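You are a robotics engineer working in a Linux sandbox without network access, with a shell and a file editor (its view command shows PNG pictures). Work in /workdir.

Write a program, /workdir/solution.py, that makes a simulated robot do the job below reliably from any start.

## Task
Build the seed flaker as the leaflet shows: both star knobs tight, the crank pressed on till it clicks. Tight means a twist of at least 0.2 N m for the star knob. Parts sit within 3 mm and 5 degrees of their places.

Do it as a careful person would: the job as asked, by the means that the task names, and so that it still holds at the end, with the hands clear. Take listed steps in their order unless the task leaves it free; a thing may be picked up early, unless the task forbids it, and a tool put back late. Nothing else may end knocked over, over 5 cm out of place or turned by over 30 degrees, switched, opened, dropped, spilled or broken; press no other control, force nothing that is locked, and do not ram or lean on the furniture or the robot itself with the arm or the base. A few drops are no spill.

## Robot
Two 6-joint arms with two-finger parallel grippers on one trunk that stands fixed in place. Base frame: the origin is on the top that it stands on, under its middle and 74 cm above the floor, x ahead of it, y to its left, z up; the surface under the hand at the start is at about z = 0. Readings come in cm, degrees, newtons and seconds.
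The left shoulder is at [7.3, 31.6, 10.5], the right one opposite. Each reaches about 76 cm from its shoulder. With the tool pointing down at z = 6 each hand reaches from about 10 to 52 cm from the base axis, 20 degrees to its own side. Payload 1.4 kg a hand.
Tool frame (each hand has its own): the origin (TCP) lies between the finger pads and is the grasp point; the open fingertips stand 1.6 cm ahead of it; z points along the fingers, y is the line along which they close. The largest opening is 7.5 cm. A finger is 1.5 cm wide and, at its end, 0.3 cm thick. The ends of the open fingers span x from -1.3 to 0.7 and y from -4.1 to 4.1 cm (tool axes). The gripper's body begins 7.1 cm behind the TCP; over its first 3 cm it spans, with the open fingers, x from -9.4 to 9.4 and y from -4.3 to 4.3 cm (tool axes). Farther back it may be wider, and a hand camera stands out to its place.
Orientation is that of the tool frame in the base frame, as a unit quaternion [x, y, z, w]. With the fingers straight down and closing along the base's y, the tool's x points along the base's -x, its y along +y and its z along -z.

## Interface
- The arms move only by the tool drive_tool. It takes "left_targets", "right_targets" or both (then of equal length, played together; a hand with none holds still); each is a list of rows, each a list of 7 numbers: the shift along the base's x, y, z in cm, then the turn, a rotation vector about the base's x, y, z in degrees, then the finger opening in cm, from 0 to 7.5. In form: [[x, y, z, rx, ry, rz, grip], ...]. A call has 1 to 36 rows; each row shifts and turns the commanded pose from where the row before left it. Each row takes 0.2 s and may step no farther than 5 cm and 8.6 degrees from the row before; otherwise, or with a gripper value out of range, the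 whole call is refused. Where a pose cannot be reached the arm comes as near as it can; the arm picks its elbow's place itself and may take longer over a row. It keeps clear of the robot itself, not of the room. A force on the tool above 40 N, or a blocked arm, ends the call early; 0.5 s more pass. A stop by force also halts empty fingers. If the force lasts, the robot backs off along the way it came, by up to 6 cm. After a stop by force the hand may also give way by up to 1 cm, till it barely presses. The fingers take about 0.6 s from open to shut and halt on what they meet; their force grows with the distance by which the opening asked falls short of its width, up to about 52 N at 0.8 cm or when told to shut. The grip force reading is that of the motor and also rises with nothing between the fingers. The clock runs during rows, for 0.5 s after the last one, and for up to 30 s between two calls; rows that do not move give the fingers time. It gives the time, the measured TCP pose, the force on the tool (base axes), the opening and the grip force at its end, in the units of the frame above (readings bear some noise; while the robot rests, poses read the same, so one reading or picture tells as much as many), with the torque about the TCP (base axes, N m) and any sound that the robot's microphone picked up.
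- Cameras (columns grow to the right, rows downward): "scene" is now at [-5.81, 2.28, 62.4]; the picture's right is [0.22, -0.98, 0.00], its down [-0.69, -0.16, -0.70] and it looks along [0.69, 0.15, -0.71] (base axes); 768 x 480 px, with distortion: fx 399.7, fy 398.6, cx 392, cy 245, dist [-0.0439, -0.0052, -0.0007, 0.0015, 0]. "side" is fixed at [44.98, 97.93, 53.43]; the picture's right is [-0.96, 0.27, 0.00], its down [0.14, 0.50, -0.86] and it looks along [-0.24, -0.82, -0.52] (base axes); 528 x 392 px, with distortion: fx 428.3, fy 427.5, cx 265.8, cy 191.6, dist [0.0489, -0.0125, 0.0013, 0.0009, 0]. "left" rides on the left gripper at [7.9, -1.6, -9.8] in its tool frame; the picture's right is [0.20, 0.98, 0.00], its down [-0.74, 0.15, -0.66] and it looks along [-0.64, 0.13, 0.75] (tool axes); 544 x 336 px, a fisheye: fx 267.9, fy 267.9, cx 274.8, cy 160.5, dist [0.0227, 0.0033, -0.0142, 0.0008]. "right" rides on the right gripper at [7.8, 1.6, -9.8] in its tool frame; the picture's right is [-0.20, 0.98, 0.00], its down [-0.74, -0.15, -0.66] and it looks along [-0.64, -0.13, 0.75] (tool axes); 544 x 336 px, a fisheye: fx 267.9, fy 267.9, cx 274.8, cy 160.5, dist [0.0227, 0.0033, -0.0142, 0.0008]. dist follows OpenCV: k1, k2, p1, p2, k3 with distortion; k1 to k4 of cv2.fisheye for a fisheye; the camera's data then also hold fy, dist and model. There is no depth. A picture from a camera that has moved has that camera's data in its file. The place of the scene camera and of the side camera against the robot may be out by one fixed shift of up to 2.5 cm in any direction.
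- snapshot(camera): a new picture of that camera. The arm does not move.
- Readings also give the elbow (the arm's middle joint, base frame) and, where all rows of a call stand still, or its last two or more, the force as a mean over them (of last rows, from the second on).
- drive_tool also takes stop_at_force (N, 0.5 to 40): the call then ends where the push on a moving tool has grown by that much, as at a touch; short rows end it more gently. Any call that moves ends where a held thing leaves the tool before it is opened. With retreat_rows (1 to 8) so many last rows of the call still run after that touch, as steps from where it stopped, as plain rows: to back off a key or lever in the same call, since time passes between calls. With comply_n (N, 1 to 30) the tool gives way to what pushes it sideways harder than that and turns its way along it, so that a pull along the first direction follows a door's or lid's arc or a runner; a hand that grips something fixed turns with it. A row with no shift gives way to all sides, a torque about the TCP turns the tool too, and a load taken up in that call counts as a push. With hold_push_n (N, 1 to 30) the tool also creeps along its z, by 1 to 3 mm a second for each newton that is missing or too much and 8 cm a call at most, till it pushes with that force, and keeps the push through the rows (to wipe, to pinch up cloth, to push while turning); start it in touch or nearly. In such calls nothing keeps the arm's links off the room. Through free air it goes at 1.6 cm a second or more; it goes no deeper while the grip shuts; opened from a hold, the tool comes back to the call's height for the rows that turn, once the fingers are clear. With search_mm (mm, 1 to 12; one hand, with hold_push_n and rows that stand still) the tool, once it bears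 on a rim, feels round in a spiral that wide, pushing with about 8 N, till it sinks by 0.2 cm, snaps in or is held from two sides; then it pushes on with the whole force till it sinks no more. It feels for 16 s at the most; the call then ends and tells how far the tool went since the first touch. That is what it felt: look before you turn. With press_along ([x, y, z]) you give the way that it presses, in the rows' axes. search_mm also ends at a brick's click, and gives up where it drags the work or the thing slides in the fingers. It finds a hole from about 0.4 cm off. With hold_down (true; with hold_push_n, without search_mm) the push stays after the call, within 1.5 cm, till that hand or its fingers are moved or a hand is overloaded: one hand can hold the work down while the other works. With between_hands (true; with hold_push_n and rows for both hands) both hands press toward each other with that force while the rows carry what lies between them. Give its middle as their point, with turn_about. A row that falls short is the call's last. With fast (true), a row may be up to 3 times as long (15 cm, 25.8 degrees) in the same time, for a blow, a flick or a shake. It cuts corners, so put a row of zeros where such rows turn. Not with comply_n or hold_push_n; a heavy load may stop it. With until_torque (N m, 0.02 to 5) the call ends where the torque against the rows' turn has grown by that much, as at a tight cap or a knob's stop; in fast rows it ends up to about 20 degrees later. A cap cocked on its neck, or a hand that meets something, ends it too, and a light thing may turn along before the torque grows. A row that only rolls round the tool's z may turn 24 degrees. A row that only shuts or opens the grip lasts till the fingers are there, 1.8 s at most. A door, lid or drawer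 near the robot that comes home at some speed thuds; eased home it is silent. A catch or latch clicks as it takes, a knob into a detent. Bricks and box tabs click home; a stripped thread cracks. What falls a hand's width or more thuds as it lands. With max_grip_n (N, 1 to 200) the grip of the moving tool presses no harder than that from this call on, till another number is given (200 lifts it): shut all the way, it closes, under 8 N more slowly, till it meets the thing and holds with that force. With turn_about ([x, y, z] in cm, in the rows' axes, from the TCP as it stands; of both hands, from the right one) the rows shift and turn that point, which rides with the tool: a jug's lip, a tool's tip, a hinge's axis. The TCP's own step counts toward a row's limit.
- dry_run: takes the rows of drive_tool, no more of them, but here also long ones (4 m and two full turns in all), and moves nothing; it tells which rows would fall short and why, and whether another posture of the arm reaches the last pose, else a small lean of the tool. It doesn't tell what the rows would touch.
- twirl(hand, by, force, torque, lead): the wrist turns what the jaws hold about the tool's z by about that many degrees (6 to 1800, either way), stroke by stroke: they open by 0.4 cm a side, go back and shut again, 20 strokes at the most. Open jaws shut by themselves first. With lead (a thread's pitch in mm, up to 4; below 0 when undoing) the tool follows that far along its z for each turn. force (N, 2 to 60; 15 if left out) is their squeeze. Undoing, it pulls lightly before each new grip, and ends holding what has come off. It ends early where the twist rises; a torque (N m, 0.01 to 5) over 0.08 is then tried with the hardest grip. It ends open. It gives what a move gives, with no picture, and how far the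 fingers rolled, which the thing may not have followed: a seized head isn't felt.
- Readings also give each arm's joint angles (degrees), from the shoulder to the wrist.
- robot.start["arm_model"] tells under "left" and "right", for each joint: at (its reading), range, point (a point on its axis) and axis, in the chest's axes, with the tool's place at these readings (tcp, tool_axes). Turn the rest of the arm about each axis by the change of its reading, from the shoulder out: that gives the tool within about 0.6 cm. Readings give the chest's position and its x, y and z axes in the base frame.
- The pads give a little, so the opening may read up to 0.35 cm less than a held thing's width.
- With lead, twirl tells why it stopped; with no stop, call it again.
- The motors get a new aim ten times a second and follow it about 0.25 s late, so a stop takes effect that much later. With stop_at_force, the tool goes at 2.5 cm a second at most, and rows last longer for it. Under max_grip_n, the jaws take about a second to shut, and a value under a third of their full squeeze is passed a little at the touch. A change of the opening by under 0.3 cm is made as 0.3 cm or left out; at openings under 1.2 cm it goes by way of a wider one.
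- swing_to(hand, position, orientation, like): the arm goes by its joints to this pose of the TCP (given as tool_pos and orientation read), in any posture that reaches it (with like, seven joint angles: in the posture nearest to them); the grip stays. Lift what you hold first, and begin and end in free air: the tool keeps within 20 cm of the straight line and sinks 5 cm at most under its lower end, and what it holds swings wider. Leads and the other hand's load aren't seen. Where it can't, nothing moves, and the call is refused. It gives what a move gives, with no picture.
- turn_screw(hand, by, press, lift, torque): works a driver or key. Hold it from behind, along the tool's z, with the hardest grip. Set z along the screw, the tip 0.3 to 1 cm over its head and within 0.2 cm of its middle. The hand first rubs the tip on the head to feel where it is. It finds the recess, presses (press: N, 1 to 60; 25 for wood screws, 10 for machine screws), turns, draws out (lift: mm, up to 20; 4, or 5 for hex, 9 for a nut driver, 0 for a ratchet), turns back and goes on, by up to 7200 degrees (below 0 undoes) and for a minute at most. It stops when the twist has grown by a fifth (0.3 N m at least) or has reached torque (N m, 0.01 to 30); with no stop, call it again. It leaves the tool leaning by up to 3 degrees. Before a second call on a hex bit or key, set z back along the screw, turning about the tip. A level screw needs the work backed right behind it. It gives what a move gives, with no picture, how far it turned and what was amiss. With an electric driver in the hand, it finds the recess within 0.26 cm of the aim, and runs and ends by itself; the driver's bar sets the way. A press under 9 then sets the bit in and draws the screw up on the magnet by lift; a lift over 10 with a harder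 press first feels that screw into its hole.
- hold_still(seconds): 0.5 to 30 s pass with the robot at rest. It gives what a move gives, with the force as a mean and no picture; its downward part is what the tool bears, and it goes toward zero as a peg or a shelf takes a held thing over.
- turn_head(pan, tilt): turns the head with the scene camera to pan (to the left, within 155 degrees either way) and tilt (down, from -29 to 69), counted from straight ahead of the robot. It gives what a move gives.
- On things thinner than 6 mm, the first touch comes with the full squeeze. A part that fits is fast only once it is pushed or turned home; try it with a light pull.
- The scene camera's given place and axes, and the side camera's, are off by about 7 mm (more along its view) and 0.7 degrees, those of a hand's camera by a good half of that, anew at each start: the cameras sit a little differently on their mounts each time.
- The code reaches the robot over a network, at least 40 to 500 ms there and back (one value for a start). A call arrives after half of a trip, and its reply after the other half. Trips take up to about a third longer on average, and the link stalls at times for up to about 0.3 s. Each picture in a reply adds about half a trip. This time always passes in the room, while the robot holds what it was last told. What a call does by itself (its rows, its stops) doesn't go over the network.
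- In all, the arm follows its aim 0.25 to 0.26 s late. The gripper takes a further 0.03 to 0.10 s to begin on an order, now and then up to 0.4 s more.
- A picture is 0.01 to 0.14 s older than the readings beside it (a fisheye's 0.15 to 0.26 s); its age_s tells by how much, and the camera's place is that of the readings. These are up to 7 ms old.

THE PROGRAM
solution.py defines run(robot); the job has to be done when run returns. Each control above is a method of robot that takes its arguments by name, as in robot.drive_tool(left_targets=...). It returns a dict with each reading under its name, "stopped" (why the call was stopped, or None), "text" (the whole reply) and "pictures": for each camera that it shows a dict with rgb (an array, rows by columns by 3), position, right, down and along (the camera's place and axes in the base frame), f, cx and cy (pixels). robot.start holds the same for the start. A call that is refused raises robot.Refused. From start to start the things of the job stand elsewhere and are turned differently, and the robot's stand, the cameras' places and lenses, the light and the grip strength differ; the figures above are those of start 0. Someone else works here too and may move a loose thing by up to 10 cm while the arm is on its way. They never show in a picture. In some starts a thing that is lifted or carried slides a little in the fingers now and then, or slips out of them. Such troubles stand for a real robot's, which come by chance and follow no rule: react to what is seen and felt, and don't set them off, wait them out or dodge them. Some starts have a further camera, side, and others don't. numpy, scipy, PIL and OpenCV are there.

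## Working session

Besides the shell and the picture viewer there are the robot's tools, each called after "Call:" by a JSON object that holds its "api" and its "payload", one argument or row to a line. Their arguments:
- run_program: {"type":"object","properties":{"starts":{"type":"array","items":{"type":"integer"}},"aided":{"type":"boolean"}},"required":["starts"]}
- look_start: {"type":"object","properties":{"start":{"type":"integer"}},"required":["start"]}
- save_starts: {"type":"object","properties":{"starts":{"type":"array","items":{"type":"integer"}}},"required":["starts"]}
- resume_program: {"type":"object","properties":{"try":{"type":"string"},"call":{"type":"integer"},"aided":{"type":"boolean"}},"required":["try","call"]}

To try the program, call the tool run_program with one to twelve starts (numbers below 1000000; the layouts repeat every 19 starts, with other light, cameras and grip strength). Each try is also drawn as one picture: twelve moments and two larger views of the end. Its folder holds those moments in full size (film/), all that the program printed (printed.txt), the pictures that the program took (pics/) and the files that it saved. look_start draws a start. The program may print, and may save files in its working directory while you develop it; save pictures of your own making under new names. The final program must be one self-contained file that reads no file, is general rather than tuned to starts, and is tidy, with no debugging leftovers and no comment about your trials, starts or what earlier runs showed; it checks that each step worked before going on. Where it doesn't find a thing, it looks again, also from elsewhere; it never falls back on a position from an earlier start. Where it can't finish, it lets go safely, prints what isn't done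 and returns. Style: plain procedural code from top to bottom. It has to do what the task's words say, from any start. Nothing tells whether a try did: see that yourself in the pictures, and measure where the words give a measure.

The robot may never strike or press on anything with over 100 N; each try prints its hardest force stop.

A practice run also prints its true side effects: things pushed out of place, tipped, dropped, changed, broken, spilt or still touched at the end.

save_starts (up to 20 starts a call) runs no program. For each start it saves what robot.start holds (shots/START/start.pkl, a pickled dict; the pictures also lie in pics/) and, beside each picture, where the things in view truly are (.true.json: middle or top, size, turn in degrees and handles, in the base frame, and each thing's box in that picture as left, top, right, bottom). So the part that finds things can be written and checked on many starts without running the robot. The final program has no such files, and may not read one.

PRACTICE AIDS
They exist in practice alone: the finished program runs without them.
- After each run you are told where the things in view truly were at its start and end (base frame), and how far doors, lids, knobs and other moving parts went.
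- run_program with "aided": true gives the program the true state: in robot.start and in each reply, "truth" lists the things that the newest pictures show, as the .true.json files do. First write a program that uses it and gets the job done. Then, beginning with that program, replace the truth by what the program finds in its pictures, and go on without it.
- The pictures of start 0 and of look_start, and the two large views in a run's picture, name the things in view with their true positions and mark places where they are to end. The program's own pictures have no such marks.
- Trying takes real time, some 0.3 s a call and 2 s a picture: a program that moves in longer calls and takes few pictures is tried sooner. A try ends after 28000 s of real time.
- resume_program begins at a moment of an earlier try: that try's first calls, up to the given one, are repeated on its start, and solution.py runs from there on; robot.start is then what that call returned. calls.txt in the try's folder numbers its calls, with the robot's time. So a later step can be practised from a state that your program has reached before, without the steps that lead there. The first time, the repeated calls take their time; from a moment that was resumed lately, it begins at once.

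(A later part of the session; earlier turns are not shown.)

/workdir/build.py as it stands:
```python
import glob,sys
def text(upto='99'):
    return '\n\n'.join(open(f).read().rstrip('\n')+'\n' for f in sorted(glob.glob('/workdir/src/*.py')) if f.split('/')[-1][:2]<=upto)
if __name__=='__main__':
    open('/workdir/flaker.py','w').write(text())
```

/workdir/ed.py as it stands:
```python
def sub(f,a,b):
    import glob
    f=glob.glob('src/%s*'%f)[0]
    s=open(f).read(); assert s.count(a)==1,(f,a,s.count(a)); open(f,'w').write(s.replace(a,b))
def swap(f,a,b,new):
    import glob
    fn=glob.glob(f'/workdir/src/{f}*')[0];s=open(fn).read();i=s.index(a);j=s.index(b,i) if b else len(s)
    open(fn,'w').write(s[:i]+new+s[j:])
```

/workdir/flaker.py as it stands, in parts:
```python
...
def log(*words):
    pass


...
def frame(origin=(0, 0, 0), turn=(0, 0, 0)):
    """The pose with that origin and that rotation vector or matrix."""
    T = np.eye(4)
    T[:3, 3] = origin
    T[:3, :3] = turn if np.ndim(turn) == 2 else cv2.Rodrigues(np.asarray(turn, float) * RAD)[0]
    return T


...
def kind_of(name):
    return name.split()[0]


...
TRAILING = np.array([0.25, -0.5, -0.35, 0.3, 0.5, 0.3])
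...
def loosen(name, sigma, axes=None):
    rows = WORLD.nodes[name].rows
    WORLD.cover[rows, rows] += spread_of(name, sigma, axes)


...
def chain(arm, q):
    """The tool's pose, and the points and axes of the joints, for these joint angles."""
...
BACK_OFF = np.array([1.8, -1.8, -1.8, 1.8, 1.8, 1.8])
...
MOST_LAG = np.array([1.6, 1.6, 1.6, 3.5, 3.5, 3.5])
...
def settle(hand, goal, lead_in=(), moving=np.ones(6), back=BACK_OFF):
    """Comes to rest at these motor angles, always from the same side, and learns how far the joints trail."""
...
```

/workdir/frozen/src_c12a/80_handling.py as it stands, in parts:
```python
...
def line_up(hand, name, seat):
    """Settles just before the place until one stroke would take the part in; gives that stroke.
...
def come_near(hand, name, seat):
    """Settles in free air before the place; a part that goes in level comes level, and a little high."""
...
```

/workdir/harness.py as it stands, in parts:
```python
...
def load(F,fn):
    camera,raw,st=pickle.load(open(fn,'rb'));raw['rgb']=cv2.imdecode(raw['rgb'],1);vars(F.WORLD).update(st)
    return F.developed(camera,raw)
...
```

```bash
cd /workdir; cat > t31.py <<'E'
import sys,glob,pickle,numpy as np,harness,flaker as F
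run=sorted(glob.glob(f'runs/{sys.argv[1]}*'),key=len)[0];a,b=int(sys.argv[2]),int(sys.argv[3]);step=int(sys.argv[4]) if len(sys.argv)>4 else 1
for f in [f for f in sorted(glob.glob(run+'/st/*.pkl')) if a<=int(f[-8:-4])<=b][::step]:
    c,raw,st=pickle.load(open(f,'rb'));A=st['arms']['left']
    print(f[-8:-4],A.holds,'lag',A.lag-F.TRAILING,'q-planned',A.q-A.planned,'q',A.q.round(),'margin %.0f'%np.minimum(A.q-A.limits[:,0],A.limits[:,1]-A.q).min())
E
python3 t31.py 044_start46 320 480 2; echo;  python3 t31.py 044_start46 850 950 2; grep "CHECK\|TROUBLE" runs/044_start53/log.txt | tr '\n' ';' | cut -c1-1500
```

```text
0321 None lag [-0.31 -0.05 -0.18  0.08 -0.06 -0.38] q-planned [-0.42 -0.24 -0.07 -0.01 -0.14 -0.48] q [72. 40. 65. 60. 92. 15.] margin 28
0328 knob 1 lag [-0.28  0.51 -0.62  0.1   0.   -0.33] q-planned [ 0.3   0.63 -0.54 -0.01  0.31  0.22] q [ 6. -3. 94. 76. 95. 30.] margin 12
0331 knob 1 lag [-0.18  0.65 -0.84  0.11  0.05 -0.23] q-planned [ 0.24  0.24 -0.36 -0.    0.18  0.26] q [ 6. -4. 99. 72. 95. 30.] margin 16
0340 None lag [0. 0. 0. 0. 0. 0.] q-planned [-0.41  0.97  0.04  0.14 -0.25 -0.73] q [ 5. -3. 99. 72. 95. 29.] margin 16
0362 None lag [0. 0. 0. 0. 0. 0.] q-planned [-0.13  0.25 -0.94  0.01 -0.15 -0.16] q [ 5. -4. 99. 72. 95. 29.] margin 16
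0404 None lag [0. 0. 0. 0. 0. 0.] q-planned [-0.22  0.98 -2.09  1.   -0.17 -0.15] q [ 5. -3. 98. 72. 95. 29.] margin 16
0436 None lag [0. 0. 0. 0. 0. 0.] q-planned [-0.31  1.8  -2.37  1.09  0.17  0.32] q [ 5.  0. 87. 79. 93. 15.] margin 9
0442 None lag [-0.57  0.33 -1.6   1.42  0.03 -0.36] q-planned [-0.17 -1.12  0.34 -0.61 -0.1  -0.11] q [75. 52. 43. 63. 94. 18.] margin 15
0450 knob 2 lag [-0.58  1.51 -1.6   1.43  0.07 -0.13] q-planned [ 0.16  1.11 -1.32  0.08  0.06  0.38] q [ 21.   4.  87.  73. 101.  44.] margin 15
0453 knob 2 lag [-0.55  1.6  -1.6   1.14  0.   -0.13] q-planned [ 0.09  0.23 -1.01 -0.45 -0.   -0.05] q [ 22.   1.  93.  68. 101.  44.] margin 20
0464 knob 2 lag [-0.25  1.6  -1.6   1.25  0.19  0.02] q-planned [-0.19  0.22 -1.29  0.09 -0.33 -0.15] q [ 21.   1.  92.  69. 101.  44.] margin 19
0468 knob 2 lag [-0.61  1.54 -1.6   1.38 -0.01 -0.11] q-planned [-0.07  0.01 -1.3  -0.13 -0.14 -0.05] q [ 21.   1.  92.  68. 101.  44.] margin 20
0479 knob 2 lag [-0.33  1.59 -1.6   1.53  0.14  0.03] q-planned [-0.1   0.01 -1.47 -0.03 -0.34 -0.21] q [ 22.   1.  92.  68. 101.  44.] margin 20

0852 None lag [0. 0. 0. 0. 0. 0.] q-planned [-0.03  0.32 -0.05  0.8  -0.58  0.69] q [ 63.  -9. 133.  30. 165.  72.] margin 13
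0861 drawer lag [ 0.1  -0.28  0.33 -0.39  0.12  0.09] q-planned [ 0.03 -0.33  0.37 -0.27  0.08  0.06] q [  70.  -16.  133.   63.   76. -107.] margin 11
0873 drawer lag [ 0.13  0.19  0.36  0.01  0.12 -0.1 ] q-planned [-0.44  0.28  0.02  0.41 -0.34 -0.6 ] q [ 51.  -9. 122.  64.  90. -15.] margin 24
0878 drawer lag [ 0.09  0.25  0.37 -0.09  0.05 -0.03] q-planned [-0.06  0.04  0.04 -0.22 -0.19  0.19] q [ 50.  -8. 124.  60.  91. -15.] margin 28
0882 drawer lag [ 0.7  -0.12  0.45  1.49 -1.64  0.95] q-planned [ 0.28 -0.16 -0.16  2.02 -2.05  0.75] q [ 51.  -8. 124.  63.  89. -14.] margin 25
0887 drawer lag [ 0.77  0.09  0.3   1.43 -1.48  0.74] q-planned [ 0.73 -0.24 -0.15  1.57 -1.85  0.91] q [ 51.  -8. 124.  62.  89. -14.] margin 26
0890 drawer lag [ 0.77  0.09  0.3   1.43 -1.48  0.74] q-planned [-0.78 -0.15 -0.2  -0.59  0.22 -0.37] q [ 50.  -8. 124.  60.  91. -15.] margin 28
0894 drawer lag [ 0.08  0.24  0.36 -0.01  0.03 -0.03] q-planned [-0.13  0.06 -0.02  0.01 -0.27  0.12] q [ 50.  -7. 124.  61.  90. -15.] margin 27
0897 drawer lag [ 0.08  0.24  0.36 -0.01  0.03 -0.03] q-planned [ 0.65 -0.17 -0.08  0.75 -1.24  0.67] q [ 48.  -6. 123.  62.  90. -17.] margin 26
0902 drawer lag [ 0.52 -0.08  0.4   1.2  -1.54  0.67] q-planned [ 0.49 -0.57  0.17  1.32 -1.84  0.88] q [ 51.  -8. 124.  62.  89. -15.] margin 26
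0905 drawer lag [ 0.52 -0.08  0.4   1.2  -1.54  0.67] q-planned [ 1.46 -1.01 -0.53  4.63 -6.23  0.89] q [ 46.  -7. 122.  65.  84. -20.] margin 23
0909 drawer lag [ 0.37  0.23  0.45  1.12 -1.83  0.63] q-planned [ 0.38 -0.03  0.2   1.27 -2.1   0.84] q [ 51.  -7. 125.  62.  88. -15.] margin 26
0912 drawer lag [ 0.37  0.23  0.45  1.12 -1.83  0.63] q-planned [ 0.32  0.19  0.09  1.31 -1.86  0.81] q [ 51.  -7. 125.  62.  88. -15.] margin 26
0916 drawer lag [ 0.18  0.4   0.49  1.3  -1.91  0.32] q-planned [ 0.12  0.21  0.34  1.38 -2.21  0.57] q [ 50.  -7. 124.  62.  88. -15.] margin 26
0919 drawer lag [ 0.18  0.4   0.49  1.3  -1.91  0.32] q-planned [ 0.1   0.23  0.27  1.44 -2.02  0.39] q [ 50.  -7. 124.  62.  88. -15.] margin 26
0924 drawer lag [ 0.13  0.23  0.67  0.74 -2.24  0.34] q-planned [-0.03  0.03  0.42  0.9  -2.58  0.57] q [ 50.  -8. 125.  62.  88. -15.] margin 26
0927 drawer lag [ 0.13  0.23  0.67  0.74 -2.24  0.34] q-planned [-0.1   0.22  0.3   1.02 -2.42  0.47] q [ 50.  -8. 125.  62.  88. -16.] margin 26
0931 drawer lag [ 0.15  0.16  0.53  1.02 -1.81  0.98] q-planned [-0.02 -0.12  0.27  1.17 -2.18  1.11] q [ 51.  -8. 125.  62.  89. -15.] margin 26
0934 drawer lag [ 0.15  0.16  0.53  1.02 -1.81  0.98] q-planned [ 0.08 -0.03  0.21  1.24 -1.95  1.13] q [ 51.  -8. 125.  62.  89. -15.] margin 26
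0939 drawer lag [-0.15  0.15  0.39  0.01  0.06 -0.13] q-planned [-0.44 -0.09  0.08  0.05 -0.28 -0.06] q [ 51.  -8. 124.  61.  91. -16.] margin 27
36 CHECK survey;76 CHECK slide_foot;97 CHECK side 1;120 CHECK side 2;145 CHECK short roller;167 CHECK long roller;188 CHECK block 1;211 CHECK block 2;231 CHECK block 3;252 CHECK block 4;278 CHECK panel 1;300 CHECK panel 2;322 CHECK top;449 CHECK knob 1;576 CHECK knob 2;702 TROUBLE the crank doesn't go in;702 CHECK t702;835 TROUBLE the crank doesn't go in;835 CHECK t835;886 CHECK crank;942 CHECK drawer;1082 TROUBLE the hopper doesn't go in;1082 CHECK t1082;1185 TROUBLE the hopper doesn't go in;1185 CHECK t1185;1218 CHECK hopper;1241 CHECK lid;1241 CHECK t1241;1245 CHECK True;
```

```bash
cd /workdir; python3 t31.py 044_start53 322 720 5; echo;  python3 t31.py 044_start53 830 1000 3
```

```text
0322 None lag [0. 0. 0. 0. 0. 0.] q-planned [-0.02  0.62  0.3  -0.16 -0.21 -0.02] q [ 19. -11. 104.  75.  78. -35.] margin 13
0334 knob 1 lag [-0.19  0.29  0.47 -0.49 -0.75 -0.07] q-planned [-0.13 -0.12  0.5  -0.5  -0.18 -0.22] q [ 10. -14. 108.  75. 101.  44.] margin 13
0414 None lag [0. 0. 0. 0. 0. 0.] q-planned [ 0.85 -0.12  0.5   0.3   0.32  0.66] q [ 11. -13. 109.  74. 101.  45.] margin 14
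0458 None lag [0. 0. 0. 0. 0. 0.] q-planned [-0.1  -0.17  0.42 -0.24  0.3   0.66] q [  9. -14. 103.  76.  90.   2.] margin 12
0474 knob 2 lag [ 0.19 -0.09  0.31 -0.17  0.27  0.97] q-planned [ 0.24 -0.18  0.13 -0.05  0.39  0.11] q [20.  3. 92. 76. 94. 24.] margin 12
0546 None lag [0. 0. 0. 0. 0. 0.] q-planned [ 0.27  0.53 -0.44  0.81  0.27  0.94] q [19.  5. 92. 76. 94. 25.] margin 12
0580 None lag [-0.05  0.01 -1.17  1.18 -0.04  0.76] q-planned [-0.2  -0.15  0.54 -0.47 -0.18  0.01] q [37. 27. 87. 54. 98. 35.] margin 34
0596 crank lag [ 0.17  0.73 -1.6   1.65  0.19  1.54] q-planned [-0.07 -0.12 -0.17 -1.09 -0.5  -0.3 ] q [ 41.   2. 110.  53. 134.  70.] margin 35
0615 crank lag [ 0.02  0.37 -1.4   1.24  0.02  0.87] q-planned [-0.16  0.6  -0.88  0.74 -0.15  0.01] q [ 41.   6. 105.  55. 134.  72.] margin 33
0633 crank lag [-0.08  0.89 -1.6   2.03 -0.2   0.87] q-planned [-0.2   0.39 -0.98  0.54 -0.26 -0.29] q [ 41.   5. 106.  56. 134.  71.] margin 32
0650 crank lag [ 0.04  1.17 -1.6   2.33  0.    0.86] q-planned [ 0.06  0.79 -1.69  1.05  0.   -0.24] q [ 41.   6. 105.  57. 134.  71.] margin 31
0668 crank lag [-0.01  1.31 -1.6   2.91 -0.37  1.02] q-planned [-0.08 -0.09 -2.06 -0.07 -0.24 -0.31] q [ 41.   5. 105.  56. 134.  71.] margin 32
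0679 crank lag [ 0.02  0.37 -1.4   1.24  0.02  0.87] q-planned [ 0.08  0.94 -2.08  1.62 -0.02  0.01] q [ 42.   9.  99.  59. 135.  73.] margin 29
0689 crank lag [ 0.03  1.47 -1.6   2.91 -0.25  0.92] q-planned [ 0.04  1.12 -2.48  1.74 -0.34  0.02] q [ 41.   7. 104.  59. 134.  72.] margin 29
0698 crank lag [ 0.07  1.57 -1.6   3.17 -0.27  0.89] q-planned [ 0.14  1.25 -2.79  1.84 -0.35 -0.01] q [ 42.   7. 104.  58. 134.  72.] margin 30
0712 crank lag [ 0.18  1.   -1.6   1.71  0.4   1.24] q-planned [ 0.16 -0.15 -0.27 -0.18  0.24 -0.15] q [ 42.   5. 106.  56. 135.  72.] margin 32

0830 crank lag [ 0.15  1.6  -1.6   2.19  0.29  1.02] q-planned [ 0.08  1.05 -2.19  0.45 -0.05 -0.46] q [ 42.   6. 105.  56. 137.  73.] margin 32
0836 crank lag [ 0.11  0.98 -1.6   1.73  0.33  1.24] q-planned [-0.09  1.12 -2.27  0.83 -0.21 -0.48] q [ 42.   9.  99.  58. 137.  73.] margin 30
0851 None lag [ 0.14  0.88 -1.6   1.64  0.5   1.51] q-planned [ 0.24 -0.44 -0.02 -0.25  0.45  0.6 ] q [ 63.  28.  84.  63.  76. -70.] margin 25
0861 crank lag [-0.36 -0.72  0.31 -0.24 -0.99  0.74] q-planned [-0.14 -0.27  0.31 -0.25 -0.28 -0.26] q [ 40.   5. 107.  56. 133.  71.] margin 32
0882 crank lag [-0.36 -0.72  0.31 -0.24 -0.99  0.74] q-planned [-0.17 -0.59  0.72 -0.86 -0.42 -0.88] q [ 40.   1. 111.  54. 133.  69.] margin 34
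0891 None lag [-0.11  1.42 -1.6   2.41  0.01  1.09] q-planned [-0.1  -0.11 -1.14 -0.17  0.05  0.16] q [ 49.  39.  64.  65.  80. -40.] margin 23
0901 drawer lag [-1.3   1.29 -1.06  0.89 -1.08  0.24] q-planned [-1.27  0.05  0.71 -1.44 -1.07 -1.15] q [ 51. -25. 133.  56.  87.  -4.] margin 32
0907 drawer lag [-1.32  1.18 -1.02  0.92 -1.04  0.25] q-planned [-0.02 -0.27  0.29 -0.11  0.15 -0.09] q [ 50. -23. 134.  55.  89.  -5.] margin 33
0915 drawer lag [-1.25  1.53 -1.02  0.84 -0.99  0.32] q-planned [ 0.11  0.17  0.27 -0.18  0.27  0.14] q [ 50. -23. 135.  54.  88.  -4.] margin 34
0923 drawer lag [-1.3   1.29 -1.06  0.89 -1.08  0.24] q-planned [-0.42 -0.3  -0.13 -0.25 -0.35 -0.66] q [ 50. -23. 134.  54.  86.  -5.] margin 34
0933 None lag [0. 0. 0. 0. 0. 0.] q-planned [-0.96  1.32 -0.72  0.72 -0.6   0.03] q [ 32. -18. 124.  63.  83. -21.] margin 25
0942 None lag [-1.    0.12 -0.57  0.56 -0.54  0.47] q-planned [-0.29  0.52  0.06  0.03 -0.13 -0.36] q [ 52.  10. 115.  70. 108.   2.] margin 18
0959 None lag [-1.    0.12 -0.57  0.56 -0.54  0.47] q-planned [2.09 0.02 0.26 0.61 0.86 2.37] q [ 73.  17.  90.  63. 118.  71.] margin 25
0968 hopper lag [-0.59  1.16 -1.6   0.82 -0.23  0.66] q-planned [ 0.44  1.5  -1.17  0.28  0.45  0.37] q [  5. -14.  96.  71.  81. -18.] margin 17
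0982 hopper lag [-0.56  1.19 -1.6   0.95 -0.25  0.79] q-planned [-0.13 -1.52 -0.28  0.01 -0.18 -0.33] q [  6. -16. 102.  66.  82. -18.] margin 22
0988 hopper lag [-0.61  1.21 -1.6   0.93 -0.24  0.66] q-planned [-0.03  0.05 -0.04  0.13  0.03 -0.19] q [  6. -17. 102.  67.  83. -18.] margin 21
0997 hopper lag [-0.45  1.2  -1.6   0.88 -0.    0.77] q-planned [ 0.02 -0.05  0.11  0.03  0.18 -0.06] q [  7. -17. 103.  67.  84. -18.] margin 21
```

```bash
cd /workdir; cat > t32.py <<'E'
import sys,glob,pickle,numpy as np,harness,flaker as F
for run in sorted(glob.glob('runs/04[24]_start*')):
    L=open(run+'/log.txt').read().split('\n');ck={l.split('CHECK ')[1]:int(l.split()[0]) for l in L if 'CHECK' in l}
    if 'knob 2' not in ck: continue
    out=[]
    for f in [f for f in sorted(glob.glob(run+'/st/*.pkl')) if ck['top']<=int(f[-8:-4])<=ck['knob 2']]:
        c,raw,st=pickle.load(open(f,'rb'));A=st['arms']['left']
        if c=='left' and A.holds is None and A.grip==3.6:
            d=(F.chain(A,A.q)[0]-F.chain(A,A.planned)[0])[:3,3];out.append('%.0f,%.0f,%.0f'%tuple(d*10))
    print(run[5:],' '.join(out))
E
python3 t32.py
```

```text
042_start35 -0,-0,-6 -2,-0,-4 -1,1,-3 -0,-0,-1 0,0,1 0,1,2 -1,-0,-2 0,0,-2 -1,1,-2 1,0,-2 1,0,-2 4,0,-2 -1,1,-1
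042_start36 -1,-0,-3 -1,-1,-0 -2,-0,0 0,-1,1 2,-1,1 4,-0,1 -1,-1,-2 -1,-2,-1 0,-1,-0 -0,-3,-1 -1,-4,-1 -0,-5,1 0,1,-2
042_start37 -0,1,1 1,0,1 1,-1,2 3,-2,3 5,-2,5 6,-2,7 -3,2,-1 -8,0,-2 -6,1,-2 -3,-1,4 -1,-0,2 -6,2,-2 0,0,-4 -3,-1,-2 -2,-1,-1 -1,-1,-1 -1,-2,-0 -1,-2,-1 -0,1,-1
042_start38 -5,2,3 -4,2,4 -5,3,4 -5,3,6 -6,5,6 -1,0,-3 -1,1,-1 -0,-0,-1 -2,-0,-2 -1,1,-3 -1,0,-2 -0,0,-1
044_start45 -1,-2,-1 0,-1,-1 0,-1,-1 1,-1,-2 2,-2,-1 -1,1,-1 -0,0,-3 -1,0,-2 1,-0,-2 -1,2,-2 2,3,-1 -1,1,-1
044_start46 0,2,-4 2,1,1 4,-0,3 3,-0,4 4,0,5 6,1,2 -2,1,-1 -1,1,-2 -2,2,4 -1,2,4 -1,3,5 -3,-0,-10
044_start47 -3,1,-1 -4,1,0 -4,1,-2 -6,1,-4 -3,-0,-2 -2,-2,-6 -2,-1,-7 -1,-0,-6 0,-2,-5 3,-3,-3 2,-3,-2 -2,0,-1
044_start48 -4,4,-2 -6,4,1 -1,-1,2 -3,-2,4 -3,-2,5 -1,-2,-2 -1,-2,-1 -0,-1,-1 0,-2,-0 -1,-3,0 -1,-5,1 -0,0,-2
044_start49 -2,2,-2 -2,1,-3 -3,3,-1 -3,3,0 -3,5,1 -4,5,-0 -5,3,-0 -5,4,1 -5,4,0 -4,3,-0 -5,3,-0 -1,2,-1
044_start50 -0,-1,-2 -1,-1,-2 -1,-0,0 -0,1,2 1,2,4 -2,1,-2 -0,1,-3 -1,0,-2 -2,2,1 -1,1,-2 -4,5,3 -4,5,3
044_start53 0,-1,-4 0,-1,-4 -1,-1,-4 -5,-2,-4 -3,-2,-2 -1,1,-2 -3,-0,-1 -1,1,2 -2,0,2 -1,-1,-2 -1,-1,-0 -1,-1,6 0,-0,4
```

```bash
cd /workdir; python3 - <<'E'
from ed import sub
sub('50','''def check_arrival(hand, goal):
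    """The robot's own aim drifts, and is unsure after a call was cut short; a rest in free air tells it again."""
''','''def correct_aim(arm, miss):
    """The robot's own aim drifts, and is unsure after a call was cut short; a miss in free air tells by how much."""
    there, meant = chain(arm, arm.planned + miss)[0], chain(arm, arm.planned)[0]
    arm.aim = frame((arm.aim + there - meant)[:3, 3], (there @ inv(meant) @ arm.aim)[:3, :3])


def check_arrival(hand, goal):
    """Whether the arm has come as near to its goal as it usually does."""
''')
sub('50','''        there, meant = chain(arm, arm.q)[0], chain(arm, goal)[0]
        arm.aim = frame((arm.aim + there - meant)[:3, 3], (there @ inv(meant) @ arm.aim)[:3, :3])
        return False
''','''        correct_aim(arm, arm.q - goal)
        return False
''')
sub('50','''def settle(hand, goal, lead_in=(), moving=np.ones(6), back=BACK_OFF):
''','''def settle(hand, goal, lead_in=(), moving=np.ones(6), back=BACK_OFF, in_free_air=True):
''')
sub('50','''TRAILING - MOST_LAG, TRAILING + MOST_LAG)
''','''TRAILING - MOST_LAG, TRAILING + MOST_LAG)
    if in_free_air and (np.abs(arm.lag - TRAILING) > MOST_LAG / 2).any():
        log("drift", arm.lag - TRAILING)
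        correct_aim(arm, arm.lag - TRAILING)
        arm.lag = TRAILING
''')
sub('80','''        settle(hand, q - stroke * spot.hover, moving=moving,
''','''        settle(hand, q - stroke * spot.hover, moving=moving, in_free_air=False,
''')
sub('80','''    lag = arm.lag
    aside = []''','''    aside = []''')
sub('80','''        stroke = line_up(hand, name, frame(''','''        lag = arm.lag
        stroke = line_up(hand, name, frame(''')
sub('80','''f"drawing back the {name}")
        loosen(name, (0.04''','''f"drawing back the {name}")
        come_near(hand, name, seat)
        loosen(name, (0.04''')
sub('86','''hold)), 0), "turning back")
        if stroke < 2''','''hold)), 0), "turning back")
        correct_aim(arm, (arm.q - arm.planned) * 0.3)
        if stroke < 2''')
E
python3 build.py; grep -n "settle(" src/*; sed -n '/^def come_near/,/^def push_home/p' src/80_handling.py
```

```text
src/50_motion.py:209:        settle(hand, goal, path)
src/50_motion.py:235:def settle(hand, goal, lead_in=(), moving=np.ones(6), back=BACK_OFF, in_free_air=True):
src/80_handling.py:36:        settle(hand, goal)
src/80_handling.py:270:        settle(hand, q - stroke * spot.hover, moving=moving, in_free_air=False,
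src/80_handling.py:296:    settle(hand, q - stroke, back=-stroke - np.sign(stroke))
def come_near(hand, name, seat):
    """Settles in free air before the place; a part that goes in level comes level, and a little high."""
    if PLACES[name].way[2]:
        above = outward(name, PLACES[name].entry + 1.5) @ seat_pose(name, seat)
        return move_to(hand, above @ inv(relative(name, hand)))
    q, stroke = entry_stroke(hand, name, at(z=1.3) @ seat)
    travel(hand, q - stroke * 3.2)
    settle(hand, q - stroke, back=-stroke - np.sign(stroke))


def enter(hand, name, seat):
    """Brings the held part to its place and starts it in; where it meets the rim, tries a little aside."""
    spot, arm = PLACES[name], WORLD.arms[hand]
    come_near(hand, name, seat)
    seen, grasp = glance(hand, site_parts(name)), arm.grasp
    if not seen[name] and not (is_held(hand) and arm.grasp is grasp):
        raise Trouble(f"the {name} has slipped")
    if seen["foot"] is False and not any(seen[part] for part in set(WORLD.seats) & set(seen)):
        lose("foot", "isn't where it was")
    aside = [] if spot.way[2] else [pose(hand + " eye")[:3, 3], (outward(name, 30) @ seat_pose(name, seat))[:3, 3]]
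    for attempt in range(10):
        spiral = heading(137.5 * (attempt - 2) + 50 * WORLD.mishaps) * 0.06 * np.sqrt(max(attempt - 1, 0))
        watch(hand, name, seat, aside)
        glance(other(hand), site_parts(name))
        if attempt == 0:
            watch(hand, name, seat, aside)
        lag = arm.lag
        stroke = line_up(hand, name, frame(spiral[:2] @ np.eye(3)[spot.way == 0]) @ seat)
        start = arm.planned.copy()
        must(play(hand, [start + stroke * share for share in (0.2, 0.4, 0.6, 0.8, 1, 1)]), f"putting in the {name}")
        log("entered", name, "%.2f" % (spot.entry - offsets(hand, name, seat, arm.q)[0]), offsets(hand, name, seat, arm.q)[1].mean(0) * 10)
        if stroke.any() and spot.entry - offsets(hand, name, seat, arm.q)[0] > spot.bite:
            return
        glance(other(hand), site_parts(name))
        arm.lag = lag
        must(shift(hand, outward(name, 1.2)[:3, 3]), f"drawing back the {name}")
        come_near(hand, name, seat)
        loosen(name, (0.04, 0.04, 0.04, 0.5, 0.5, 0.5))
        loosen(hand, 1.5 * PLAY)
    raise Trouble(f"the {name} doesn't go in")


def push_home(name, seat):
```

```bash
cd /workdir; cat > t33.py <<'E'
import sys,glob,pickle,numpy as np,harness,flaker as F,collections
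D=collections.defaultdict(list)
for run in sorted(glob.glob('runs/04[24]_start*')):
    seen=set()
    for f in sorted(glob.glob(run+'/st/*.pkl')):
        c,raw,st=pickle.load(open(f,'rb'))
        if c in F.HANDS and st['arms'][c].holds and st['arms'][c].holds not in seen:
            A=st['arms'][c];seen.add(A.holds);D[F.kind_of(A.holds)].append(A.lag-F.TRAILING)
for k,v in D.items():
    v=np.array(v);print('%-7s'%k,len(v),'mean',v.mean(0),'sd',v.std(0),'over %.2f'%(np.abs(v)>F.MOST_LAG/2).any(1).mean())
E
python3 t33.py
```

```text
side    24 mean [ 0.07 -0.1   0.07  0.    0.01  0.1 ] sd [0.12 0.19 0.3  0.22 0.11 0.18] over 0.00
short   12 mean [ 0.03 -0.08  0.18 -0.02  0.02  0.04] sd [0.11 0.24 0.37 0.3  0.18 0.22] over 0.00
long    12 mean [ 0.03  0.07 -0.01  0.11 -0.22  0.14] sd [0.15 0.28 0.29 0.3  0.23 0.19] over 0.00
block   48 mean [-0.01 -0.12  0.12 -0.05 -0.07 -0.09] sd [0.22 0.33 0.45 0.34 0.22 0.44] over 0.15
panel   23 mean [ 0.01 -0.21  0.28 -0.19  0.   -0.02] sd [0.23 0.45 0.54 0.43 0.14 0.37] over 0.26
top     11 mean [ 0.   -0.1   0.17 -0.09  0.06  0.03] sd [0.18 0.46 0.49 0.36 0.14 0.22] over 0.09
knob    22 mean [-0.06 -0.05  0.01 -0.    0.01  0.  ] sd [0.19 0.47 0.43 0.37 0.19 0.23] over 0.09
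crank   11 mean [ 0.03  0.02 -0.15  0.47  0.07  1.09] sd [0.17 0.49 0.59 0.7  0.15 0.76] over 0.36
drawer  11 mean [-0.07 -0.05 -0.07 -0.04 -0.02  0.18] sd [0.42 0.53 0.58 0.49 0.39 0.59] over 0.18
hopper  11 mean [ 0.02  0.08 -0.21 -0.01  0.11  0.08] sd [0.29 0.27 0.41 0.39 0.2  0.52] over 0.09
lid     11 mean [ 0.25 -0.07  0.3  -0.05  0.44  0.93] sd [0.37 0.32 0.58 0.44 0.4  0.5 ] over 0.27
```

```bash
cd /workdir && ./full && cat solution.py | head -50 && ls runs | tail -12
```

```text
import os;os.environ.setdefault('OMP_NUM_THREADS','1');os.environ.setdefault('OPENBLAS_NUM_THREADS','1')
import sys;sys.path[:0]=['/workdir','/workdir/frozen']
import harness,f100103 as F
def run(robot): harness.full(robot,F,drops=False)
043_start40
043_start41
043_start43
043_start44
044_start45
044_start46
044_start47
044_start48
044_start49
044_start50
044_start51
044_start53
```

Call:
{"api": "run_program", "payload": {
  "starts": [54,55,56,57,58,59]
}}

```text
start 54: the program ran to its end; ended at 1861 s after 721 calls; force stops 0; side effects: none; picture: runs/045_start54/film.png
truly, at the start (base frame, cm): flaker foot middle [38.7, 21.9, 1.3], turned -102.0 degrees; flaker side middle [44.3, 46.0, 7.0], turned -91.0 degrees; guard panel middle [41.9, 55.7, 3.4], turned -91.0 degrees; bearing block middle [32.8, 44.6, 1.9], turned -91.0 degrees; bearing block middle [26.8, 44.7, 1.9], turned -91.0 degrees; flaker side middle [44.2, 39.5, 7.0], turned 89.0 degrees; guard panel middle [47.4, 55.7, 3.4], turned -91.0 degrees; bearing block middle [32.7, 38.8, 1.9], turned -91.0 degrees; bearing block middle [26.7, 38.9, 1.9], turned -91.0 degrees; long roller middle [26.5, -4.4, 2.0], turned 0.0 degrees; short roller middle [33.2, -3.0, 2.0], turned 0.0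 degrees; flaker top middle [30.4, 55.1, 1.9], turned -91.0 degrees; seed hopper middle [46.0, -22.5, 3.9], turned -90.0 degrees; hopper lid middle [34.8, -22.0, 2.1], turned -90.0 degrees; flake drawer middle [44.4, -11.0, 2.2], turned -90.0 degrees; star knob middle [26.0, -17.5, 1.2], turned -90.0 degrees
truly, at the end (base frame, cm): flaker foot middle [31.7, 18.0, 1.3], turned -74.0 degrees; flaker side middle [30.6, 21.8, 7.6], turned -74.0 degrees; guard panel middle [35.5, 19.1, 9.4], turned 106.0 degrees; bearing block middle [29.0, 21.3, 11.0], turned -74.0 degrees; bearing block middle [31.3, 13.7, 11.0], turned -74.0 degrees; flaker side middle [32.8, 14.1, 7.6], turned 106.0 degrees; guard panel middle [28.0, 16.9, 9.4], turned 106.0 degrees; bearing block middle [32.2, 22.3, 10.9], turned -74.0 degrees; bearing block middle [34.5, 14.6, 10.9], turned -74.0 degrees; long roller middle [30.6, 16.2, 9.0], turned -164.0 degrees; short roller middle [33.3, 18.5, 9.0], turned 17.0 degrees; flaker top middle [31.8, 18.0, 13.0], turned -74.0 degrees; seed hopper middle [31.9, 18.0, 16.2], turned 18.0 degrees; hopper lid middle [32.0, 18.0, 20.7], turned -75.0 degrees; flake drawer middle [30.7, 17.6, 4.4], turned -74.0 degrees; star knob middle [32.8, 14.1, 14.3], turned -15.0 degrees
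The knob 1 is tight at 0.37 N m.
The knob 2 is tight at 0.33 N m.
The crank has clicked on.
The seed flaker is built.
721 calls, wall 3037 cpu 140

start 55: the program ran to its end; ended at 1656 s after 682 calls; force stops 0; side effects: none; picture: runs/045_start55/film.png
truly, at the start (base frame, cm): flaker foot middle [39.1, 31.0, 1.3], turned -102.0 degrees; flaker side middle [44.5, 55.5, 7.0], turned -90.0 degrees; guard panel middle [42.0, 65.2, 3.4], turned -90.0 degrees; bearing block middle [33.0, 54.0, 1.9], turned -90.0 degrees; bearing block middle [27.0, 54.0, 1.9], turned -90.0 degrees; flaker side middle [44.5, 49.0, 7.0], turned 90.0 degrees; guard panel middle [47.5, 65.2, 3.4], turned -90.0 degrees; bearing block middle [33.0, 48.2, 1.9], turned -90.0 degrees; bearing block middle [27.0, 48.2, 1.9], turned -90.0 degrees; long roller middle [26.5, 5.6, 2.0], turned 0.0 degrees; short roller middle [33.2, 7.0, 2.0], turned 0.0 degrees; flaker top middle [30.5, 64.5, 1.9], turned -90.0 degrees; seed hopper middle [47.6, -15.3, 3.9], turned 63.0 degrees; hopper lid middle [34.8, -12.0, 2.1], turned -90.0 degrees; flake drawer middle [44.4, -1.0, 2.2], turned -90.0 degrees; star knob middle [26.0, -7.5, 1.2], turned -90.0 degrees
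truly, at the end (base frame, cm): flaker foot middle [32.7, 28.8, 1.3], turned -56.0 degrees; flaker side middle [30.4, 32.1, 7.6], turned -56.0 degrees; guard panel middle [35.9, 31.1, 9.4], turned 124.0 degrees; bearing block middle [29.1, 31.2, 10.9], turned -56.0 degrees; bearing block middle [33.6, 24.6, 10.9], turned -56.0 degrees; flaker side middle [34.9, 25.6, 7.6], turned 124.0 degrees; guard panel middle [29.5, 26.7, 9.4], turned 124.0 degrees; bearing block middle [31.8, 33.1, 10.9], turned -56.0 degrees; bearing block middle [36.3, 26.5, 10.9], turned -56.0 degrees; long roller middle [32.1, 26.7, 9.0], turned -146.0 degrees; short roller middle [34.0, 29.8, 9.0], turned 34.0 degrees; flaker top middle [32.7, 28.9, 13.0], turned -55.0 degrees; seed hopper middle [32.8, 28.9, 16.2], turned 125.0 degrees; hopper lid middle [32.8, 28.9, 20.7], turned -26.0 degrees; flake drawer middle [31.7, 28.3, 4.4], turned -56.0 degrees; star knob middle [30.4, 32.1, 14.3], turned -35.0 degrees
The knob 1 is tight at 0.36 N m.
The knob 2 is tight at 0.34 N m.
The crank has clicked on.
The seed flaker is built.
682 calls, wall 2708 cpu 165

start 56: the program ran to its end; ended at 1743 s after 699 calls; force stops 0; side effects: none; picture: runs/045_start56/film.png
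truly, at the start (base frame, cm): flaker foot middle [36.4, 24.3, 1.3], turned -70.0 degrees; flaker side middle [38.7, 48.6, 7.0], turned -91.0 degrees; guard panel middle [36.4, 58.4, 3.4], turned -91.0 degrees; bearing block middle [27.2, 47.4, 1.9], turned -91.0 degrees; bearing block middle [21.2, 47.5, 1.9], turned -91.0 degrees; flaker side middle [38.6, 42.1, 7.0], turned 89.0 degrees; guard panel middle [41.9, 58.3, 3.4], turned -91.0 degrees; bearing block middle [27.1, 41.6, 1.9], turned -91.0 degrees; bearing block middle [21.1, 41.7, 1.9], turned -91.0 degrees; long roller middle [21.5, 0.6, 2.0], turned 0.0 degrees; short roller middle [28.2, 2.0, 2.0], turned 0.0 degrees; flaker top middle [24.9, 57.9, 1.9], turned -91.0 degrees; seed hopper middle [41.0, -17.5, 3.9], turned -90.0 degrees; hopper lid middle [29.8, -17.0, 2.1], turned -90.0 degrees; flake drawer middle [39.4, -6.0, 2.2], turned -90.0 degrees; star knob middle [21.0, -12.5, 1.2], turned -90.0 degrees
truly, at the end (base frame, cm): flaker foot middle [33.1, 23.6, 1.3], turned -62.0 degrees; flaker side middle [31.2, 27.1, 7.6], turned -62.0 degrees; guard panel middle [36.5, 25.4, 9.4], turned 118.0 degrees; bearing block middle [29.7, 26.3, 11.0], turned -62.0 degrees; bearing block middle [33.5, 19.3, 11.0], turned -62.0 degrees; flaker side middle [34.9, 20.1, 7.6], turned 118.0 degrees; guard panel middle [29.6, 21.8, 9.4], turned 118.0 degrees; bearing block middle [32.6, 27.9, 10.9], turned -62.0 degrees; bearing block middle [36.4, 20.8, 10.9], turned -62.0 degrees; long roller middle [32.3, 21.6, 9.0], turned -152.0 degrees; short roller middle [34.5, 24.4, 9.0], turned 28.0 degrees; flaker top middle [33.1, 23.6, 13.0], turned -62.0 degrees; seed hopper middle [33.1, 23.6, 16.2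], turned -99.0 degrees; hopper lid middle [33.1, 23.5, 20.7], turned -33.0 degrees; flake drawer middle [32.1, 23.1, 4.4], turned -62.0 degrees; star knob middle [31.2, 27.1, 14.3], turned -39.0 degrees
The knob 1 is tight at 0.35 N m.
The knob 2 is tight at 0.39 N m.
The crank has clicked on.
The seed flaker is built.
699 calls, wall 2635 cpu 142

start 57: the program ran to its end; ended at 1940 s after 800 calls; force stops 0; side effects: none; picture: runs/045_start57/film.png
truly, at the start (base frame, cm): flaker foot middle [40.7, 20.4, 1.3], turned 85.0 degrees; flaker side middle [44.5, 45.5, 7.0], turned -90.0 degrees; guard panel middle [42.0, 55.2, 3.4], turned -90.0 degrees; bearing block middle [33.0, 44.0, 1.9], turned -90.0 degrees; bearing block middle [27.0, 44.0, 1.9], turned -90.0 degrees; flaker side middle [44.5, 39.0, 7.0], turned 90.0 degrees; guard panel middle [47.5, 55.2, 3.4], turned -90.0 degrees; bearing block middle [33.0, 38.2, 1.9], turned -90.0 degrees; bearing block middle [27.0, 38.2, 1.9], turned -90.0 degrees; long roller middle [26.5, -4.4, 2.0], turned 0.0 degrees; short roller middle [33.2, -3.0, 2.0], turned 0.0 degrees; flaker top middle [30.5, 54.5, 1.9], turned -90.0 degrees; seed hopper middle [49.7, -21.7, 3.9], turned -171.0 degrees; hopper lid middle [34.8, -22.0, 2.1], turned -90.0 degrees; flake drawer middle [44.4, -11.0, 2.2], turned -90.0 degrees; star knob middle [26.0, -17.5, 1.2], turned -90.0 degrees
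truly, at the end (base frame, cm): flaker foot middle [30.5, 18.3, 1.3], turned -72.0 degrees; flaker side middle [29.4, 22.0, 7.6], turned -72.0 degrees; guard panel middle [34.3, 19.5, 9.4], turned 108.0 degrees; bearing block middle [33.4, 14.9, 10.9], turned -73.0 degrees; bearing block middle [27.8, 21.5, 10.9], turned -72.0 degrees; flaker side middle [31.8, 14.5, 7.6], turned 107.0 degrees; guard panel middle [26.9, 17.1, 9.4], turned 108.0 degrees; bearing block middle [30.2, 13.9, 10.9], turned -73.0 degrees; bearing block middle [31.0, 22.5, 10.9], turned -72.0 degrees; long roller middle [29.4, 16.4, 9.0], turned -162.0 degrees; short roller middle [32.2, 18.7, 9.0], turned 17.0 degrees; flaker top middle [30.6, 18.3, 13.0], turned -71.0 degrees; seed hopper middle [30.6, 18.3, 16.2], turned -35.0 degrees; hopper lid middle [30.6, 18.3, 20.7], turned -73.0 degrees; flake drawer middle [29.5, 18.0, 4.4], turned -72.0 degrees; star knob middle [31.8, 14.5, 14.3], turned 6.0 degrees
Trying again, as the block 1 isn't where it was.
The knob 1 is tight at 0.34 N m.
The knob 2 is tight at 0.34 N m.
The crank has clicked on.
The seed flaker is built.
800 calls, wall 2905 cpu 191

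start 58: the program ran to its end; ended at 1754 s after 732 calls; force stops 0; side effects: none; picture: runs/045_start58/film.png
truly, at the start (base frame, cm): flaker foot middle [39.5, 26.9, 1.3], turned -74.0 degrees; flaker side middle [43.0, 51.3, 7.0], turned -86.0 degrees; guard panel middle [39.9, 60.9, 3.4], turned -86.0 degrees; bearing block middle [31.6, 49.1, 1.9], turned -86.0 degrees; bearing block middle [25.7, 48.6, 1.9], turned -86.0 degrees; flaker side middle [43.5, 44.9, 7.0], turned 94.0 degrees; guard panel middle [45.3, 61.3, 3.4], turned -86.0 degrees; bearing block middle [32.0, 43.3, 1.9], turned -86.0 degrees; bearing block middle [26.1, 42.9, 1.9], turned -86.0 degrees; long roller middle [26.5, 0.6, 2.0], turned 0.0 degrees; short roller middle [33.2, 2.0, 2.0], turned 0.0 degrees; flaker top middle [28.4, 59.4, 1.9], turned -86.0 degrees; seed hopper middle [44.3, -16.4, 3.9], turned -109.0 degrees; hopper lid middle [34.8, -17.0, 2.1], turned -90.0 degrees; flake drawer middle [44.4, -6.0, 2.2], turned -90.0 degrees; star knob middle [26.0, -12.5, 1.2], turned -90.0 degrees
truly, at the end (base frame, cm): flaker foot middle [34.7, 23.8, 1.3], turned -64.0 degrees; flaker side middle [32.9, 27.3, 7.6], turned -64.0 degrees; guard panel middle [38.2, 25.5, 9.4], turned 117.0 degrees; bearing block middle [31.4, 26.6, 10.9], turned -64.0 degrees; bearing block middle [35.0, 19.5, 10.9], turned -64.0 degrees; flaker side middle [36.5, 20.2, 7.6], turned 116.0 degrees; guard panel middle [31.2, 22.1, 9.4], turned 117.0 degrees; bearing block middle [34.4, 28.1, 10.9], turned -63.0 degrees; bearing block middle [38.0, 21.0, 10.9], turned -64.0 degrees; long roller middle [33.9, 21.8, 9.0], turned -153.0 degrees; short roller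 middle [36.2, 24.5, 9.0], turned 27.0 degrees; flaker top middle [34.8, 23.8, 13.0], turned -63.0 degrees; seed hopper middle [34.7, 23.7, 16.2], turned -123.0 degrees; hopper lid middle [34.7, 23.7, 20.7], turned -36.0 degrees; flake drawer middle [33.7, 23.3, 4.4], turned -64.0 degrees; star knob middle [32.9, 27.3, 14.3], turned -45.0 degrees
The knob 1 is tight at 0.39 N m.
The knob 2 is tight at 0.33 N m.
The crank has clicked on.
Trying again, as an arm was stopped while on its way: right hand out of reach, approached as far as the arm can.
The seed flaker is built.
732 calls, wall 2910 cpu 167

start 59: the program ran to its end; ended at 1767 s after 769 calls; force stops 0; side effects: none; picture: runs/045_start59/film.png
truly, at the start (base frame, cm): flaker foot middle [40.0, 16.9, 1.3], turned 80.0 degrees; flaker side middle [43.3, 45.8, 7.0], turned -89.0 degrees; guard panel middle [40.6, 55.5, 3.4], turned -89.0 degrees; bearing block middle [31.9, 44.1, 1.9], turned -89.0 degrees; bearing block middle [25.9, 43.9, 1.9], turned -89.0 degrees; flaker side middle [43.5, 39.3, 7.0], turned 91.0 degrees; guard panel middle [46.1, 55.6, 3.4], turned -89.0 degrees; bearing block middle [32.0, 38.3, 1.9], turned -89.0 degrees; bearing block middle [26.0, 38.1, 1.9], turned -89.0 degrees; long roller middle [26.5, -4.4, 2.0], turned 0.0 degrees; short roller middle [33.2, -3.0, 2.0], turned 0.0 degrees; flaker top middle [29.1, 54.5, 1.9], turned -89.0 degrees; seed hopper middle [45.1, -24.7, 3.9], turned 32.0 degrees; hopper lid middle [34.8, -22.0, 2.1], turned -90.0 degrees; flake drawer middle [44.4, -11.0, 2.2], turned -90.0 degrees; star knob middle [26.0, -17.5, 1.2], turned -90.0 degrees
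truly, at the end (base frame, cm): flaker foot middle [30.7, 18.2, 1.3], turned -70.0 degrees; flaker side middle [29.3, 21.9, 7.6], turned -70.0 degrees; guard panel middle [34.3, 19.5, 9.4], turned 111.0 degrees; bearing block middle [27.7, 21.3, 10.9], turned -70.0 degrees; bearing block middle [30.5, 13.8, 10.9], turned -70.0 degrees; flaker side middle [32.1, 14.4, 7.6], turned 110.0 degrees; guard panel middle [27.0, 16.9, 9.4], turned 111.0 degrees; bearing block middle [30.8, 22.5, 10.9], turned -70.0 degrees; bearing block middle [33.7, 15.0, 10.9], turned -70.0 degrees; long roller middle [29.6, 16.2, 9.0], turned -159.0 degrees; short roller middle [32.2, 18.8, 9.0], turned 21.0 degrees; flaker top middle [30.7, 18.1, 13.0], turned 110.0 degrees; seed hopper middle [30.8, 18.1, 16.2], turned 174.0 degrees; hopper lid middle [30.8, 18.1, 20.7], turned -69.0 degrees; flake drawer middle [29.6, 17.8, 4.4], turned -69.0 degrees; star knob middle [29.3, 21.9, 14.3], turned -51.0 degrees
The knob 1 is tight at 0.34 N m.
The knob 2 is tight at 0.35 N m.
The crank has clicked on.
The seed flaker is built.
769 calls, wall 2925 cpu 155
```

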